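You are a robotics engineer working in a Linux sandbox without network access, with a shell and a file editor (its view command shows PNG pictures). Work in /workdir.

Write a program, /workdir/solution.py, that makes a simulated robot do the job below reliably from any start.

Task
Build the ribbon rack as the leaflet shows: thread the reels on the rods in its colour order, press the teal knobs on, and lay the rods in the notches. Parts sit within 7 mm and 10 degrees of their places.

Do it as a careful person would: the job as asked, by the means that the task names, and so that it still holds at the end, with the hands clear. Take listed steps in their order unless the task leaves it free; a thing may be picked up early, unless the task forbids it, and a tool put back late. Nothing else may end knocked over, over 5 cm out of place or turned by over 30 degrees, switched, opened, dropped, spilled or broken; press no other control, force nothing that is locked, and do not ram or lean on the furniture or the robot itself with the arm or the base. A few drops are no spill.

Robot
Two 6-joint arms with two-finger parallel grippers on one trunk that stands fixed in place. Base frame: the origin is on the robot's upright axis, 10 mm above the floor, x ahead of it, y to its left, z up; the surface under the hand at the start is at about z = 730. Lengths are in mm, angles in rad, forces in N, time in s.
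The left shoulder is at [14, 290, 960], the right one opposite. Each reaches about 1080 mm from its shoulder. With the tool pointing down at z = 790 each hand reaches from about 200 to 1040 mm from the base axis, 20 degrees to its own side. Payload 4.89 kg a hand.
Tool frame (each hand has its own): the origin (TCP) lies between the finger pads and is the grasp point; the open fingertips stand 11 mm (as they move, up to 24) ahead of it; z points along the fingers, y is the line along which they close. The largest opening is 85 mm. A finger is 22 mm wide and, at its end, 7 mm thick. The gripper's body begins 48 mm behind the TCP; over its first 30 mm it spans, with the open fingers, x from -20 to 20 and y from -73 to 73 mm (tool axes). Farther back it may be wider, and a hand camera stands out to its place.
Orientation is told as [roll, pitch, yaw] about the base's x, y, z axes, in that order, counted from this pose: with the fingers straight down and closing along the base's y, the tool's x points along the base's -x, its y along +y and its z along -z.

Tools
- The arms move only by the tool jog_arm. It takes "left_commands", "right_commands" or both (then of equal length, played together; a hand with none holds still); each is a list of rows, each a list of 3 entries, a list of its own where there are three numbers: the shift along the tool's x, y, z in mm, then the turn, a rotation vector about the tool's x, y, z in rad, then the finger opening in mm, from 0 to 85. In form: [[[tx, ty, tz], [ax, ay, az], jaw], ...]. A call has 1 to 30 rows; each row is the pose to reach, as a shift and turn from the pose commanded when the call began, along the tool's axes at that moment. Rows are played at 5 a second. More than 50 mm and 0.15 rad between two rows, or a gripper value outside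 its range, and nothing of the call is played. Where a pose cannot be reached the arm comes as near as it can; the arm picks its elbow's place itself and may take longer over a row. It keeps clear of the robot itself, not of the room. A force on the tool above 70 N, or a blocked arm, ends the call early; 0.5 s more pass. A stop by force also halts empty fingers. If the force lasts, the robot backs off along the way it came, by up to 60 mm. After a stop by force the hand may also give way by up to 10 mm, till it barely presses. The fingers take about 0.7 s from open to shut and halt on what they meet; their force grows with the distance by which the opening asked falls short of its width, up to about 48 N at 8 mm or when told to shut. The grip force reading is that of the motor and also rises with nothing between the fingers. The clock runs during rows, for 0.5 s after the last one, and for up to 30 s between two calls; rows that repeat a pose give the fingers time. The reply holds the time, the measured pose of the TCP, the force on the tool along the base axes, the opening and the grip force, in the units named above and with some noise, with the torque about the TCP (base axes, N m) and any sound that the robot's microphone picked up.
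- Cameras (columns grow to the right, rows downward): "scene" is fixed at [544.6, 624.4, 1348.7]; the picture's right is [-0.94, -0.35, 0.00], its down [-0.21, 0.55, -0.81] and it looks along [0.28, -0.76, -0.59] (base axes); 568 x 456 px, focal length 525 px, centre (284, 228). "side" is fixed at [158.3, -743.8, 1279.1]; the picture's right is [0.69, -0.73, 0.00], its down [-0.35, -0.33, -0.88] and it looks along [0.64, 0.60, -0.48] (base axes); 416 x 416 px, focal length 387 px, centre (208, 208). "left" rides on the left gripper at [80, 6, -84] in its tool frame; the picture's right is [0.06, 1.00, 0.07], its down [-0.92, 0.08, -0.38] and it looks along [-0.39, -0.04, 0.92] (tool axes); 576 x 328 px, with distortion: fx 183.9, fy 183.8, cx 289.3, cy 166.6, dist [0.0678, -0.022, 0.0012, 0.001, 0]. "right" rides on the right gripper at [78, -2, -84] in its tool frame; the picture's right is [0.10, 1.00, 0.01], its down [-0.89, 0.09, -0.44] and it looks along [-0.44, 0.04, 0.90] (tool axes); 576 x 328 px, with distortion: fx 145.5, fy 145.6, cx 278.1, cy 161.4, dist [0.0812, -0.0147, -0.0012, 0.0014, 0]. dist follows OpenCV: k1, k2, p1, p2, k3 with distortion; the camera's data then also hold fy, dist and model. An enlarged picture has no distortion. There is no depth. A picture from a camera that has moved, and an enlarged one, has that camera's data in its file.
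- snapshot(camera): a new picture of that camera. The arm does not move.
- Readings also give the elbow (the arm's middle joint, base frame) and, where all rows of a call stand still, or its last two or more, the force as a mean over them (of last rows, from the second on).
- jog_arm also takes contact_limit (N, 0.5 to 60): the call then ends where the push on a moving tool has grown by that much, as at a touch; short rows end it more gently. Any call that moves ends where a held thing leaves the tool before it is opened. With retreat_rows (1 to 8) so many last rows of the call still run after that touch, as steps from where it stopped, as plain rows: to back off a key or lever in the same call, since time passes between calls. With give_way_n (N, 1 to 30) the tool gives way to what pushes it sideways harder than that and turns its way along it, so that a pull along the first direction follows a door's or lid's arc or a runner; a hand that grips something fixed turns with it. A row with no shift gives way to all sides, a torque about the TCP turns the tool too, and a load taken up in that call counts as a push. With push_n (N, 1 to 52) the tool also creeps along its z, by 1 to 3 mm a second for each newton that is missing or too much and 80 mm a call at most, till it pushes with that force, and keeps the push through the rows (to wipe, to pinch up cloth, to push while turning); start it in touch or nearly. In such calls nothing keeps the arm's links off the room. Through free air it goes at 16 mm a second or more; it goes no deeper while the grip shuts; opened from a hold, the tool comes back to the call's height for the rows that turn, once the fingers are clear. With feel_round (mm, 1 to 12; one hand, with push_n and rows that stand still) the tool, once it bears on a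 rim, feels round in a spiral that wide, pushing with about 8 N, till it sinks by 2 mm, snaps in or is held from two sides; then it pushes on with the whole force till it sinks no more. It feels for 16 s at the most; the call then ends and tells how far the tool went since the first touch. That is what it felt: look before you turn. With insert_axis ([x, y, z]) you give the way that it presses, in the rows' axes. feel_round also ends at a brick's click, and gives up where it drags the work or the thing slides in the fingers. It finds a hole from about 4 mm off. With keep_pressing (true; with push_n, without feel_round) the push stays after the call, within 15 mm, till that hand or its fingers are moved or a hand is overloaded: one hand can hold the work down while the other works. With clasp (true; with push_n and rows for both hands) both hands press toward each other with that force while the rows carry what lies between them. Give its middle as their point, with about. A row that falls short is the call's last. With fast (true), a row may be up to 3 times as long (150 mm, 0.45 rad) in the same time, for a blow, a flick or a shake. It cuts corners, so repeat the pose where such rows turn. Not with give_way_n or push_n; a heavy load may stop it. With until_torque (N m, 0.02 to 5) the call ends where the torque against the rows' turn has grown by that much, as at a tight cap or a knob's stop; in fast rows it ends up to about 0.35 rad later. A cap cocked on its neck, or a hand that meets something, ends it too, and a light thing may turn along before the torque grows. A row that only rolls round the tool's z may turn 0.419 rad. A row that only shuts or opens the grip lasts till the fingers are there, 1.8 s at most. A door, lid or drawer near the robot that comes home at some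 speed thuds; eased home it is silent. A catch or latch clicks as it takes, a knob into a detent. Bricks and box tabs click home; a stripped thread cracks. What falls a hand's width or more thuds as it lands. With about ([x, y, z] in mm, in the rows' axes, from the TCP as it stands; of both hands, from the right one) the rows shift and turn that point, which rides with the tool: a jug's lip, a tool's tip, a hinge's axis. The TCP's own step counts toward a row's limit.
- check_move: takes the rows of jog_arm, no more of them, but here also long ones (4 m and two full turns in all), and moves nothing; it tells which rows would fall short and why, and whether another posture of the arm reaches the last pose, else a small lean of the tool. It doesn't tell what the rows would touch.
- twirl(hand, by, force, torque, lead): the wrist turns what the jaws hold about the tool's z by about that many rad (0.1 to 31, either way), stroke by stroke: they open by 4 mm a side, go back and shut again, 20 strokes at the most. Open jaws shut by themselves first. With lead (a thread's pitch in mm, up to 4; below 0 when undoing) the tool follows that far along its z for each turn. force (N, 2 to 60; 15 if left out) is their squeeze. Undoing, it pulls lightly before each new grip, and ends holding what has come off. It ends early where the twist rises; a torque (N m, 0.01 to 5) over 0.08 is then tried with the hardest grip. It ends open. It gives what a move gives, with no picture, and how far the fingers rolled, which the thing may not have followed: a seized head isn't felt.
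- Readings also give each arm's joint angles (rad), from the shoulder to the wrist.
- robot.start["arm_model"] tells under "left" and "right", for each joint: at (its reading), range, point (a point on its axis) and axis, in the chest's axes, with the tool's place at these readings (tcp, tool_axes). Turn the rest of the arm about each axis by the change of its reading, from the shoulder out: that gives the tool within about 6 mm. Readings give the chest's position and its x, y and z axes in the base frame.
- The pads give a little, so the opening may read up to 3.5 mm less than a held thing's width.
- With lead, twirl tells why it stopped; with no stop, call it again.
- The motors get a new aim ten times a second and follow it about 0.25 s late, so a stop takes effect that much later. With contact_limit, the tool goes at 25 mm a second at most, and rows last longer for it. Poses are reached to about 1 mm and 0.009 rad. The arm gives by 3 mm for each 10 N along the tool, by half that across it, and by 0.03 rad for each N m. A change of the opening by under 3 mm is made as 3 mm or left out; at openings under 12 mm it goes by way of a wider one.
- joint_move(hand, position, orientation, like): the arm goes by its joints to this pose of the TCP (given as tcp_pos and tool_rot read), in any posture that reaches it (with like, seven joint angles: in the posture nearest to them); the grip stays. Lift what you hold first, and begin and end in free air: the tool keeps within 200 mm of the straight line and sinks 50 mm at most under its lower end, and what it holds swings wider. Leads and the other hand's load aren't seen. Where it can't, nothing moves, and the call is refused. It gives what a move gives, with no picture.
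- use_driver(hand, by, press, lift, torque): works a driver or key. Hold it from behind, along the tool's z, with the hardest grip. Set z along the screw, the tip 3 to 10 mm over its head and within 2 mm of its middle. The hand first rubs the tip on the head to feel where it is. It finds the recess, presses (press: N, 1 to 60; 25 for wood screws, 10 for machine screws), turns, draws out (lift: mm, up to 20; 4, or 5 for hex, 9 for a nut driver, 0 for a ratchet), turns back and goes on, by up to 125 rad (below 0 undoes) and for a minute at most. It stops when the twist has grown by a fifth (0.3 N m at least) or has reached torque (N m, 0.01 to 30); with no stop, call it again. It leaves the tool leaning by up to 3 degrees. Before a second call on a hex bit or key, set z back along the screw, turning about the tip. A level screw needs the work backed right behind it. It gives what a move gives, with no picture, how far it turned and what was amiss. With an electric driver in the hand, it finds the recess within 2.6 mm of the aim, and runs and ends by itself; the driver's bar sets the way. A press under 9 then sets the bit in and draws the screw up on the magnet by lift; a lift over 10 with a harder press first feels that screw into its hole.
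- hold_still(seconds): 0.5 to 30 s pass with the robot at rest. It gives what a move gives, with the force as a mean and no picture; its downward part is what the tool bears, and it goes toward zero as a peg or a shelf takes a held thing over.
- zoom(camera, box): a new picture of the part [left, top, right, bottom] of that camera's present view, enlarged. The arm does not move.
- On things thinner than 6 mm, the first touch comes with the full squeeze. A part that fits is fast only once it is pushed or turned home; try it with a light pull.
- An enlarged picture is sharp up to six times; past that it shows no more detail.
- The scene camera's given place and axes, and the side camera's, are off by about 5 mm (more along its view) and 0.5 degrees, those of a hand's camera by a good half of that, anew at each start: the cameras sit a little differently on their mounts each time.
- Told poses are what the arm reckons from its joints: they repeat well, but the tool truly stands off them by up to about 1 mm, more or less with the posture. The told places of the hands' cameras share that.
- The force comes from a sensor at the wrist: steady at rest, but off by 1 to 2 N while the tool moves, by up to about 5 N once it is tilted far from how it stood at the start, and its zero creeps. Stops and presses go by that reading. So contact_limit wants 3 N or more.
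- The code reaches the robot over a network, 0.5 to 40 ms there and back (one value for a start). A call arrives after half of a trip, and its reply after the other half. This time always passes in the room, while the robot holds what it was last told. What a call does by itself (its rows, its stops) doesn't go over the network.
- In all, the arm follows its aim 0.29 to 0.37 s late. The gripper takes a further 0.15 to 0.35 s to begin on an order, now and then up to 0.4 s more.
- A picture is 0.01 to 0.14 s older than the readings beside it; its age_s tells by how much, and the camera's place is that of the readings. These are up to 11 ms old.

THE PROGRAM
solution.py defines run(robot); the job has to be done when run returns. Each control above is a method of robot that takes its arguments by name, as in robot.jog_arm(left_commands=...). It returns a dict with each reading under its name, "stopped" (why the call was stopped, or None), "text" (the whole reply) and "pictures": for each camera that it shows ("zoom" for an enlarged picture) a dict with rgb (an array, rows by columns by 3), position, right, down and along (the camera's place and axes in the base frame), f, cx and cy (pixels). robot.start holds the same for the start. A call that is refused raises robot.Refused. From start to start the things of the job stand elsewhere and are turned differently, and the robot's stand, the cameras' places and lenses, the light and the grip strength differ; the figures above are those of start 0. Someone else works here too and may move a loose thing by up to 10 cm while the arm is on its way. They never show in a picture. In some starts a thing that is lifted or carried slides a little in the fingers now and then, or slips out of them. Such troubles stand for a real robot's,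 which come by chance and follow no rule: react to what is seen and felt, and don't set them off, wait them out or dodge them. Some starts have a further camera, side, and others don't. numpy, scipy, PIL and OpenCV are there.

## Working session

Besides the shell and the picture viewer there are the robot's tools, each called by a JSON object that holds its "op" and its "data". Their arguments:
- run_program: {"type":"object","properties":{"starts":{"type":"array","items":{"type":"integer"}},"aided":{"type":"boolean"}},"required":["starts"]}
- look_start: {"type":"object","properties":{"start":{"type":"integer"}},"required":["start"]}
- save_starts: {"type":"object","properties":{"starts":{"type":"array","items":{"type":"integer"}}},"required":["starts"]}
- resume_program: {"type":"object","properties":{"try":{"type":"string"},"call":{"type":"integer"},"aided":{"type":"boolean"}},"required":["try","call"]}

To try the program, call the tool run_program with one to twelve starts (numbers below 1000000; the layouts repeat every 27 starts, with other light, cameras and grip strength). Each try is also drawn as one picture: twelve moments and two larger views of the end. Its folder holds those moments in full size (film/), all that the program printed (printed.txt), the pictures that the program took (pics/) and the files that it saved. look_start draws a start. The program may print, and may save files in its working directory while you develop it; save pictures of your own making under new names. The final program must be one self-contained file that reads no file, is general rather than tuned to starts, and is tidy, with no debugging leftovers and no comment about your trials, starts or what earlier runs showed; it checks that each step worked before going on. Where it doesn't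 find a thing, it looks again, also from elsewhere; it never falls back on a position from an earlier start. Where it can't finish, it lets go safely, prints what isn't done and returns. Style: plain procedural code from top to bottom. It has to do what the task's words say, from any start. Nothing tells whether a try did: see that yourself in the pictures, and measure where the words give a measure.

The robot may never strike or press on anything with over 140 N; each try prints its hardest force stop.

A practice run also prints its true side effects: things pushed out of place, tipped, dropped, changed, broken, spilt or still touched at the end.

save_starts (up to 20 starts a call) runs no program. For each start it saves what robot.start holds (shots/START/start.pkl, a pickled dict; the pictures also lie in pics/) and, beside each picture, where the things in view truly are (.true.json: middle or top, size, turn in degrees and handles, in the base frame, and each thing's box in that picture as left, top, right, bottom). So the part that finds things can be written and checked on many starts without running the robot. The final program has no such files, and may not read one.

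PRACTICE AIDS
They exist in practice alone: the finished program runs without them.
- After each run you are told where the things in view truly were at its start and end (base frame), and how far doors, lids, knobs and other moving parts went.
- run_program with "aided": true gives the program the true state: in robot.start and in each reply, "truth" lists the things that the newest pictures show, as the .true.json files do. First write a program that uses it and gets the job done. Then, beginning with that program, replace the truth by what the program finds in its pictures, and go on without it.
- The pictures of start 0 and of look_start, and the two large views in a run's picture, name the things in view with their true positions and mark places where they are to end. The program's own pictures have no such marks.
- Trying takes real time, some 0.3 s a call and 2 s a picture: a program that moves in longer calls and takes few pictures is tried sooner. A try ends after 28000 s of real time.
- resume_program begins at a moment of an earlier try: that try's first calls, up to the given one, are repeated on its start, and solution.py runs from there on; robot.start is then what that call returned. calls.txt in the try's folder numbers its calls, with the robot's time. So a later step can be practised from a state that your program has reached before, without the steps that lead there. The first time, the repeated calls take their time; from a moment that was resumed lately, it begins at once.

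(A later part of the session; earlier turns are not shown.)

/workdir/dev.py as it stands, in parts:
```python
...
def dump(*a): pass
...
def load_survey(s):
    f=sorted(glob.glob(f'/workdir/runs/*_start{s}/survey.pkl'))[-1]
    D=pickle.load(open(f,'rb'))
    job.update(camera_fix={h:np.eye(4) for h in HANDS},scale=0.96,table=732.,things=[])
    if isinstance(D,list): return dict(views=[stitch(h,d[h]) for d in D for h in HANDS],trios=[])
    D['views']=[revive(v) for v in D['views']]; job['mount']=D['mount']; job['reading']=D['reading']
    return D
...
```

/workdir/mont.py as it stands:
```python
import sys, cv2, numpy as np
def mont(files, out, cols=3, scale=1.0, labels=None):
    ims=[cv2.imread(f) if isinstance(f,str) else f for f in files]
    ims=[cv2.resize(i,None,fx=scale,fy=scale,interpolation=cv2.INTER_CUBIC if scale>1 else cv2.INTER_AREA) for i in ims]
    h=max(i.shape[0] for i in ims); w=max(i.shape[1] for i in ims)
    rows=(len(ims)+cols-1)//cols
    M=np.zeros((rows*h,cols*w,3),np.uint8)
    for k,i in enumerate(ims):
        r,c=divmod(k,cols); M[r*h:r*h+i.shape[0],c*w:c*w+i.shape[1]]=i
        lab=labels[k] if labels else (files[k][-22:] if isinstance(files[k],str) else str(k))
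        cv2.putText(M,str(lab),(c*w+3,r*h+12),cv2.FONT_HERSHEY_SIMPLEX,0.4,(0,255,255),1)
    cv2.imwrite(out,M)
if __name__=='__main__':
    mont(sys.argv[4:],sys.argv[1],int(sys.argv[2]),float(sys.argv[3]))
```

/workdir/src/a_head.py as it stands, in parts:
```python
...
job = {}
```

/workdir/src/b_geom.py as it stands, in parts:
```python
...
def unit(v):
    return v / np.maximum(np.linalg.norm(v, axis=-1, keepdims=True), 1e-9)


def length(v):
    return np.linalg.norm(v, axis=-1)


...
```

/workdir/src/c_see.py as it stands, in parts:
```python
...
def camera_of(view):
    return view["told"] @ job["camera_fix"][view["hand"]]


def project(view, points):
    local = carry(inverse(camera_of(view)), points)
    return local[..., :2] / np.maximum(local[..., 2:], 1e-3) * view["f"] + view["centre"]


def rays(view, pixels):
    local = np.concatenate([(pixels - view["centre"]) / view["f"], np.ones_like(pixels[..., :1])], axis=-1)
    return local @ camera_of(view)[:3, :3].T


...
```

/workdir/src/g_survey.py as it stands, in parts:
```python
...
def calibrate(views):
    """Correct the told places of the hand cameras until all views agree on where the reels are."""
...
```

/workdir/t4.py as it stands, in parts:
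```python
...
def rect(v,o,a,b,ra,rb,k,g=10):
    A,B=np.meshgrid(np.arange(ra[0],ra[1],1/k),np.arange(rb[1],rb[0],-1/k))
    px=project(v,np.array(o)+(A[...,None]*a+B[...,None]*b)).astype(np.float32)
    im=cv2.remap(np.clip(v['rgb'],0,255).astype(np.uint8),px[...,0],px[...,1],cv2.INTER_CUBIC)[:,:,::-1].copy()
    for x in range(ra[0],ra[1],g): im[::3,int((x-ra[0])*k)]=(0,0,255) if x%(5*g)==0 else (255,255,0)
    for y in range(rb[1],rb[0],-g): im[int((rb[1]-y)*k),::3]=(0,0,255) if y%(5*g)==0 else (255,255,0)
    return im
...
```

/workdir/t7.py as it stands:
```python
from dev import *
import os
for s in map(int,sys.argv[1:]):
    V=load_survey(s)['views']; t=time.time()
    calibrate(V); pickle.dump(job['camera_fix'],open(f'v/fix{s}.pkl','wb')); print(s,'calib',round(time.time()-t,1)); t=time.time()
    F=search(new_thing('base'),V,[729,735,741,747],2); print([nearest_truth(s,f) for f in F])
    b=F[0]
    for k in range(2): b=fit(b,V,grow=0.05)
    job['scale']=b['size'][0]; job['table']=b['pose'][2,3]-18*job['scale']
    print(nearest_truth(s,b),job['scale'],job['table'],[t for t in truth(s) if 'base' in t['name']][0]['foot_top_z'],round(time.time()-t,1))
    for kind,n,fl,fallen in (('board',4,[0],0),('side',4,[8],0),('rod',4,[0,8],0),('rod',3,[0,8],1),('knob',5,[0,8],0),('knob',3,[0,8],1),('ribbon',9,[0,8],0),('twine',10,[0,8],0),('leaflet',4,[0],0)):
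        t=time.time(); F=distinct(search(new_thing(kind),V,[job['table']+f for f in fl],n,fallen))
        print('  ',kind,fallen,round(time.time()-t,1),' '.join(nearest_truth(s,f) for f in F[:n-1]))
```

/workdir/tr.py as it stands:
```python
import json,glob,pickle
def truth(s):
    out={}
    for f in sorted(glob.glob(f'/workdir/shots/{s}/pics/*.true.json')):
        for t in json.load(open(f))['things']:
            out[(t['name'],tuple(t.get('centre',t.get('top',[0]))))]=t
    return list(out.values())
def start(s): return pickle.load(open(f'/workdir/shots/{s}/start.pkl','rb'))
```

{"op": "run_program", "data": {"starts": [3,13,14,23,2,17], "aided": true}}

```text
start 3: the program ran to its end; ended at 41 s after 105 calls; force stops 0; side effects: none; picture: runs/009_start3/film.png
truly, at the start (base frame, mm): ribbon rack base middle [720.0, 6.0, 747.0], turned 55.0 degrees; rack side middle [742.0, 310.0, 795.0], turned 106.0 degrees; reel rod middle [861.0, 392.0, 749.0], turned -81.0 degrees; pink twine reel middle [619.0, -195.0, 755.0], turned 151.0 degrees; yellow twine reel middle [586.0, 275.0, 755.0], turned 103.0 degrees; green twine reel middle [542.0, 159.0, 755.0], turned 97.0 degrees; blue twine reel middle [839.0, -318.0, 755.0], turned -35.0 degrees; purple twine reel middle [754.0, -341.0, 755.0], turned 112.0 degrees; red twine reel middle [651.0, 328.0, 755.0], turned -157.0 degrees; rack side middle [790.0, -224.0, 795.0], turned 113.0 degrees; reel rod middle [766.0, -279.0, 816.0], turned -79.0 degrees; blue ribbon reel middle [591.0, -290.0, 755.0], turned 33.0 degrees; red ribbon reel middle [620.0, 410.0, 752.0], turned -70.0 degrees; yellow ribbon reel middle [621.0, -393.0, 755.0], turned 162.0 degrees; purple ribbon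 reel middle [755.0, 158.0, 747.0], turned 21.0 degrees; pink ribbon reel middle [562.0, -156.0, 747.0], turned -90.0 degrees
truly, at the end (base frame, mm): ribbon rack base middle [720.0, 6.0, 747.0], turned 55.0 degrees; rack side middle [742.0, 310.0, 795.0], turned 106.0 degrees; reel rod middle [861.0, 392.0, 749.0], turned -81.0 degrees; pink twine reel middle [619.0, -195.0, 755.0], turned 151.0 degrees; yellow twine reel middle [586.0, 275.0, 755.0], turned 103.0 degrees; green twine reel middle [542.0, 159.0, 755.0], turned 97.0 degrees; blue twine reel middle [839.0, -318.0, 755.0], turned -35.0 degrees; purple twine reel middle [754.0, -341.0, 755.0], turned 112.0 degrees; red twine reel middle [651.0, 328.0, 755.0], turned -157.0 degrees; rack side middle [790.0, -224.0, 795.0], turned 113.0 degrees; reel rod middle [766.0, -279.0, 816.0], turned -79.0 degrees; blue ribbon reel middle [591.0, -290.0, 755.0], turned 33.0 degrees; red ribbon reel middle [620.0, 410.0, 752.0], turned -70.0 degrees; yellow ribbon reel middle [621.0, -393.0, 755.0], turned 162.0 degrees; purple ribbon reel middle [755.0, 158.0, 747.0], turned 21.0 degrees; pink ribbon reel middle [562.0, -156.0, 747.0], turned -90.0 degrees

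start 13: the program ran to its end; ended at 38 s after 105 calls; force stops 0; side effects: none; picture: runs/009_start13/film.png
truly, at the start (base frame, mm): ribbon rack base middle [806.0, -4.0, 739.0], turned 102.0 degrees; rack side middle [852.0, 265.0, 789.0], turned 88.0 degrees; reel rod middle [707.0, 152.0, 811.0], turned 33.0 degrees; pink twine reel middle [677.0, -417.0, 747.0], turned -41.0 degrees; yellow twine reel middle [592.0, 202.0, 747.0], turned 143.0 degrees; green twine reel middle [556.0, 370.0, 739.0], turned 15.0 degrees; blue twine reel middle [722.0, -384.0, 747.0], turned 78.0 degrees; purple twine reel middle [752.0, 215.0, 747.0], turned 64.0 degrees; red twine reel middle [726.0, -194.0, 747.0], turned -143.0 degrees; rack side middle [884.0, -241.0, 789.0], turned 106.0 degrees; reel rod middle [899.0, -145.0, 811.0], turned -43.0 degrees; blue ribbon reel middle [616.0, -290.0, 744.0], turned 78.0 degrees; red ribbon reel middle [778.0, -280.0, 747.0], turned 55.0 degrees; yellow ribbon reel middle [669.0, 211.0, 747.0], turned 46.0 degrees; purple ribbon reel middle [641.0, 386.0, 747.0], turned 81.0 degrees; pink ribbon reel middle [722.0, 372.0, 747.0], turned 159.0 degrees
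truly, at the end (base frame, mm): ribbon rack base middle [806.0, -4.0, 739.0], turned 102.0 degrees; rack side middle [852.0, 265.0, 789.0], turned 88.0 degrees; reel rod middle [707.0, 152.0, 811.0], turned 33.0 degrees; pink twine reel middle [677.0, -417.0, 747.0], turned -41.0 degrees; yellow twine reel middle [592.0, 202.0, 747.0], turned 143.0 degrees; green twine reel middle [556.0, 370.0, 739.0], turned 15.0 degrees; blue twine reel middle [722.0, -384.0, 747.0], turned 78.0 degrees; purple twine reel middle [752.0, 215.0, 747.0], turned 64.0 degrees; red twine reel middle [726.0, -194.0, 747.0], turned -143.0 degrees; rack side middle [884.0, -241.0, 789.0], turned 106.0 degrees; reel rod middle [899.0, -145.0, 811.0], turned -43.0 degrees; blue ribbon reel middle [616.0, -290.0, 744.0], turned 78.0 degrees; red ribbon reel middle [778.0, -280.0, 747.0], turned 55.0 degrees; yellow ribbon reel middle [669.0, 211.0, 747.0], turned 46.0 degrees; purple ribbon reel middle [641.0, 386.0, 747.0], turned 81.0 degrees; pink ribbon reel middle [722.0, 372.0, 747.0], turned 159.0 degrees

start 14: the program ran to its end; ended at 36 s after 105 calls; force stops 0; side effects: none; picture: runs/009_start14/film.png
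truly, at the start (base frame, mm): ribbon rack base middle [777.0, 79.0, 744.0], turned 118.0 degrees; rack side middle [813.0, 358.0, 795.0], turned 89.0 degrees; reel rod middle [767.0, 384.0, 817.0], turned 71.0 degrees; pink twine reel middle [658.0, 221.0, 748.0], turned 92.0 degrees; yellow twine reel middle [609.0, -71.0, 749.0], turned -127.0 degrees; green twine reel middle [525.0, 467.0, 750.0], turned -122.0 degrees; blue twine reel middle [575.0, 315.0, 752.0], turned -2.0 degrees; purple twine reel middle [660.0, -116.0, 752.0], turned -107.0 degrees; red twine reel middle [869.0, -83.0, 752.0], turned -16.0 degrees; rack side middle [843.0, -155.0, 795.0], turned 104.0 degrees; reel rod middle [782.0, -75.0, 817.0], turned 44.0 degrees; blue ribbon reel middle [602.0, -346.0, 750.0], turned 178.0 degrees; red ribbon reel middle [732.0, 269.0, 752.0], turned -161.0 degrees; yellow ribbon reel middle [797.0, -322.0, 744.0], turned -13.0 degrees; purple ribbon reel middle [615.0, -165.0, 752.0], turned -160.0 degrees; pink ribbon reel middle [687.0, 323.0, 752.0], turned 160.0 degrees
truly, at the end (base frame, mm): ribbon rack base middle [777.0, 79.0, 744.0], turned 118.0 degrees; rack side middle [813.0, 358.0, 795.0], turned 89.0 degrees; reel rod middle [767.0, 384.0, 817.0], turned 71.0 degrees; pink twine reel middle [658.0, 221.0, 748.0], turned 92.0 degrees; yellow twine reel middle [609.0, -71.0, 749.0], turned -127.0 degrees; green twine reel middle [525.0, 467.0, 750.0], turned -122.0 degrees; blue twine reel middle [575.0, 315.0, 752.0], turned -2.0 degrees; purple twine reel middle [660.0, -116.0, 752.0], turned -107.0 degrees; red twine reel middle [869.0, -83.0, 752.0], turned -16.0 degrees; rack side middle [843.0, -155.0, 795.0], turned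 104.0 degrees; reel rod middle [782.0, -75.0, 817.0], turned 44.0 degrees; blue ribbon reel middle [602.0, -346.0, 750.0], turned 178.0 degrees; red ribbon reel middle [732.0, 269.0, 752.0], turned -161.0 degrees; yellow ribbon reel middle [797.0, -322.0, 744.0], turned -13.0 degrees; purple ribbon reel middle [615.0, -165.0, 752.0], turned -160.0 degrees; pink ribbon reel middle [687.0, 323.0, 752.0], turned 160.0 degrees

start 23: the program ran to its end; ended at 35 s after 105 calls; force stops 0; side effects: none; picture: runs/009_start23/film.png
truly, at the start (base frame, mm): ribbon rack base middle [712.0, 124.0, 745.0], turned -174.0 degrees; rack side middle [789.0, 403.0, 796.0], turned 95.0 degrees; reel rod middle [777.0, 503.0, 818.0], turned 105.0 degrees; pink twine reel middle [619.0, -146.0, 753.0], turned 51.0 degrees; yellow twine reel middle [579.0, 304.0, 753.0], turned 79.0 degrees; green twine reel middle [756.0, -228.0, 753.0], turned 105.0 degrees; blue twine reel middle [532.0, -116.0, 753.0], turned 18.0 degrees; purple twine reel middle [663.0, 245.0, 745.0], turned -18.0 degrees; red twine reel middle [679.0, 486.0, 753.0], turned -134.0 degrees; rack side middle [809.0, -150.0, 796.0], turned -84.0 degrees; reel rod middle [713.0, 49.0, 758.0], turned -140.0 degrees; blue ribbon reel middle [657.0, -262.0, 753.0], turned 24.0 degrees; red ribbon reel middle [624.0, 377.0, 753.0], turned 151.0 degrees; yellow ribbon reel middle [795.0, -11.0, 749.0], turned 136.0 degrees; purple ribbon reel middle [509.0, 397.0, 753.0], turned 98.0 degrees; pink ribbon reel middle [733.0, -107.0, 753.0], turned 158.0 degrees
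truly, at the end (base frame, mm): ribbon rack base middle [712.0, 124.0, 745.0], turned -174.0 degrees; rack side middle [789.0, 403.0, 796.0], turned 95.0 degrees; reel rod middle [777.0, 503.0, 818.0], turned 105.0 degrees; pink twine reel middle [619.0, -146.0, 753.0], turned 51.0 degrees; yellow twine reel middle [579.0, 304.0, 753.0], turned 79.0 degrees; green twine reel middle [756.0, -228.0, 753.0], turned 105.0 degrees; blue twine reel middle [532.0, -116.0, 753.0], turned 18.0 degrees; purple twine reel middle [663.0, 245.0, 745.0], turned -18.0 degrees; red twine reel middle [679.0, 486.0, 753.0], turned -134.0 degrees; rack side middle [809.0, -150.0, 796.0], turned -84.0 degrees; reel rod middle [713.0, 49.0, 758.0], turned -140.0 degrees; blue ribbon reel middle [657.0, -262.0, 753.0], turned 24.0 degrees; red ribbon reel middle [624.0, 377.0, 753.0], turned 151.0 degrees; yellow ribbon reel middle [795.0, -11.0, 749.0], turned 136.0 degrees; purple ribbon reel middle [509.0, 397.0, 753.0], turned 98.0 degrees; pink ribbon reel middle [733.0, -107.0, 753.0], turned 158.0 degrees

start 2: the program ran to its end; ended at 40 s after 105 calls; force stops 0; side effects: none; picture: runs/009_start2/film.png
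truly, at the start (base frame, mm): ribbon rack base middle [839.0, -127.0, 754.0], turned -180.0 degrees; rack side middle [938.0, 106.0, 806.0], turned 87.0 degrees; reel rod middle [879.0, 264.0, 820.0], turned -101.0 degrees; pink twine reel middle [752.0, 96.0, 762.0], turned -5.0 degrees; yellow twine reel middle [866.0, -504.0, 762.0], turned 148.0 degrees; green twine reel middle [712.0, 27.0, 762.0], turned 76.0 degrees; blue twine reel middle [929.0, -14.0, 762.0], turned 67.0 degrees; purple twine reel middle [736.0, -394.0, 762.0], turned 86.0 degrees; red twine reel middle [642.0, -526.0, 762.0], turned 83.0 degrees; rack side middle [901.0, -399.0, 806.0], turned 93.0 degrees; reel rod middle [726.0, -524.0, 828.0], turned 90.0 degrees; blue ribbon reel middle [620.0, -412.0, 762.0], turned -95.0 degrees; red ribbon reel middle [774.0, 257.0, 758.0], turned 57.0 degrees; yellow ribbon reel middle [938.0, -492.0, 762.0], turned 36.0 degrees; purple ribbon reel middle [686.0, 122.0, 762.0], turned -167.0 degrees; pink ribbon reel middle [732.0, -301.0, 762.0], turned -33.0 degrees
truly, at the end (base frame, mm): ribbon rack base middle [839.0, -127.0, 754.0], turned -180.0 degrees; rack side middle [938.0, 106.0, 806.0], turned 87.0 degrees; reel rod middle [879.0, 264.0, 820.0], turned -101.0 degrees; pink twine reel middle [752.0, 96.0, 762.0], turned -5.0 degrees; yellow twine reel middle [866.0, -504.0, 762.0], turned 148.0 degrees; green twine reel middle [712.0, 27.0, 762.0], turned 76.0 degrees; blue twine reel middle [929.0, -14.0, 762.0], turned 67.0 degrees; purple twine reel middle [736.0, -394.0, 762.0], turned 86.0 degrees; red twine reel middle [642.0, -526.0, 762.0], turned 83.0 degrees; rack side middle [901.0, -399.0, 806.0], turned 93.0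 degrees; reel rod middle [726.0, -524.0, 828.0], turned 90.0 degrees; blue ribbon reel middle [620.0, -412.0, 762.0], turned -95.0 degrees; red ribbon reel middle [774.0, 257.0, 758.0], turned 57.0 degrees; yellow ribbon reel middle [938.0, -492.0, 762.0], turned 36.0 degrees; purple ribbon reel middle [686.0, 122.0, 762.0], turned -167.0 degrees; pink ribbon reel middle [732.0, -301.0, 762.0], turned -33.0 degrees

start 17: the program ran to its end; ended at 36 s after 105 calls; force stops 0; side effects: none; picture: runs/009_start17/film.png
truly, at the start (base frame, mm): ribbon rack base middle [672.0, -20.0, 741.0], turned -169.0 degrees; rack side middle [777.0, 288.0, 790.0], turned 93.0 degrees; reel rod middle [671.0, 135.0, 803.0], turned -178.0 degrees; pink twine reel middle [626.0, 261.0, 749.0], turned 131.0 degrees; yellow twine reel middle [597.0, -390.0, 749.0], turned -115.0 degrees; green twine reel middle [484.0, 327.0, 741.0], turned 179.0 degrees; blue twine reel middle [822.0, -310.0, 749.0], turned -51.0 degrees; purple twine reel middle [503.0, 165.0, 746.0], turned -81.0 degrees; red twine reel middle [831.0, -122.0, 741.0], turned -79.0 degrees; rack side middle [788.0, -270.0, 790.0], turned 92.0 degrees; reel rod middle [721.0, -332.0, 811.0], turned -13.0 degrees; blue ribbon reel middle [561.0, 253.0, 749.0], turned -77.0 degrees; red ribbon reel middle [612.0, 391.0, 749.0], turned 179.0 degrees; yellow ribbon reel middle [791.0, -376.0, 749.0], turned 174.0 degrees; purple ribbon reel middle [611.0, -300.0, 749.0], turned -66.0 degrees; pink ribbon reel middle [688.0, -386.0, 749.0], turned 29.0 degrees
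truly, at the end (base frame, mm): ribbon rack base middle [672.0, -20.0, 741.0], turned -169.0 degrees; rack side middle [777.0, 288.0, 790.0], turned 93.0 degrees; reel rod middle [671.0, 135.0, 803.0], turned -178.0 degrees; pink twine reel middle [626.0, 261.0, 749.0], turned 131.0 degrees; yellow twine reel middle [597.0, -390.0, 749.0], turned -115.0 degrees; green twine reel middle [484.0, 327.0, 741.0], turned 179.0 degrees; blue twine reel middle [822.0, -310.0, 749.0], turned -51.0 degrees; purple twine reel middle [503.0, 165.0, 746.0], turned -81.0 degrees; red twine reel middle [831.0, -122.0, 741.0], turned -79.0 degrees; rack side middle [788.0, -270.0, 790.0], turned 92.0 degrees; reel rod middle [721.0, -332.0, 811.0], turned -13.0 degrees; blue ribbon reel middle [561.0, 253.0, 749.0], turned -77.0 degrees; red ribbon reel middle [612.0, 391.0, 749.0], turned 179.0 degrees; yellow ribbon reel middle [791.0, -376.0, 749.0], turned 174.0 degrees; purple ribbon reel middle [611.0, -300.0, 749.0], turned -66.0 degrees; pink ribbon reel middle [688.0, -386.0, 749.0], turned 29.0 degrees
```

```bash
cd /workdir && python - <<'E'
from dev import *
from t4 import rect
ims=[]
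for s in (17,3,2):
    V=load_survey(s)['views']; calibrate(V); pickle.dump(job['camera_fix'],open(f'v/fix{s}.pkl','wb'))
    a,b=V[-2:]; sift=cv2.SIFT_create()
    g=[cv2.resize(cv2.cvtColor(np.clip(v['rgb'],0,255).astype(np.uint8),cv2.COLOR_RGB2GRAY),None,fx=2,fy=2,interpolation=cv2.INTER_CUBIC) for v in (a,b)]
    (ka,da),(kb,db)=[sift.detectAndCompute(i,None) for i in g]
    P=[]
    for m,n in cv2.BFMatcher().knnMatch(da,db,k=2):
        if m.distance>0.8*n.distance: continue
        A=np.zeros((3,3));B=np.zeros(3);px=[(np.array(ka[m.queryIdx].pt)+.25)/2-.5,(np.array(kb[m.trainIdx].pt)+.25)/2-.5]
        for v,p in zip((a,b),px):
            r=unit(rays(v,p)); M=np.eye(3)-np.outer(r,r); A+=M; B+=M@camera_of(v)[:3,3]
        q=np.linalg.solve(A,B)
        if length(project(a,q)-px[0])<0.8 and 770<q[2]<1000 and q[0]<1200: P.append(q)
    P=np.array(P); best=[]
    for k in range(500):
        t=P[np.random.choice(len(P),3,False)]; n=unit(np.cross(t[1]-t[0],t[2]-t[0]))
        if length(n)<.5: continue
        i=P[np.abs((P-t[0])@n)<1.5]
        if len(i)>len(best): best=i
    c=best.mean(0); n=np.linalg.svd(best-c)[2][2]; n*=np.sign(n[2]); x=unit(np.cross(Z,n)); y=np.cross(n,x)
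    tab={17:733,3:739,2:745}[s]; o=c+y*(tab-c[2])/y[2]
    print(s,len(best),np.degrees(np.arccos(n[2])),o,x)
    ims.append(rect(a if o[1]>0 else b,o,x,y,(-250,250),(-20,300),3 if s==17 else 1.5,50))
cv2.imwrite('v/a.png',np.vstack([ims[0],np.hstack(ims[1:])]))
E
```

```text
calibrated 12 55 0.1 [-3.87 -2.09  5.54  0.58  0.44  1.95  3.19 -2.37 -4.08 -1.86 -3.    0.35]
17 54 60.04061209620881 [864.07  45.35 733.  ] [ 0.09 -1.    0.  ]
calibrated 13 60 0.1 [-0.4  -1.15 -1.52  1.07  4.22 -2.66  0.32 -4.51  7.44  7.83  1.98  1.43]
3 29 59.69983688416307 [839.81  12.79 739.  ] [ 0.1 -1.   0. ]
calibrated 13 46 0.11 [ 1.08 -2.51 -0.98  2.27  0.59  3.14  2.97 -0.91 -0.1   7.09 -0.46  0.84]
2 202 59.972771267995334 [ 993.28 -132.7   745.  ] [-0.03 -1.    0.  ]
```

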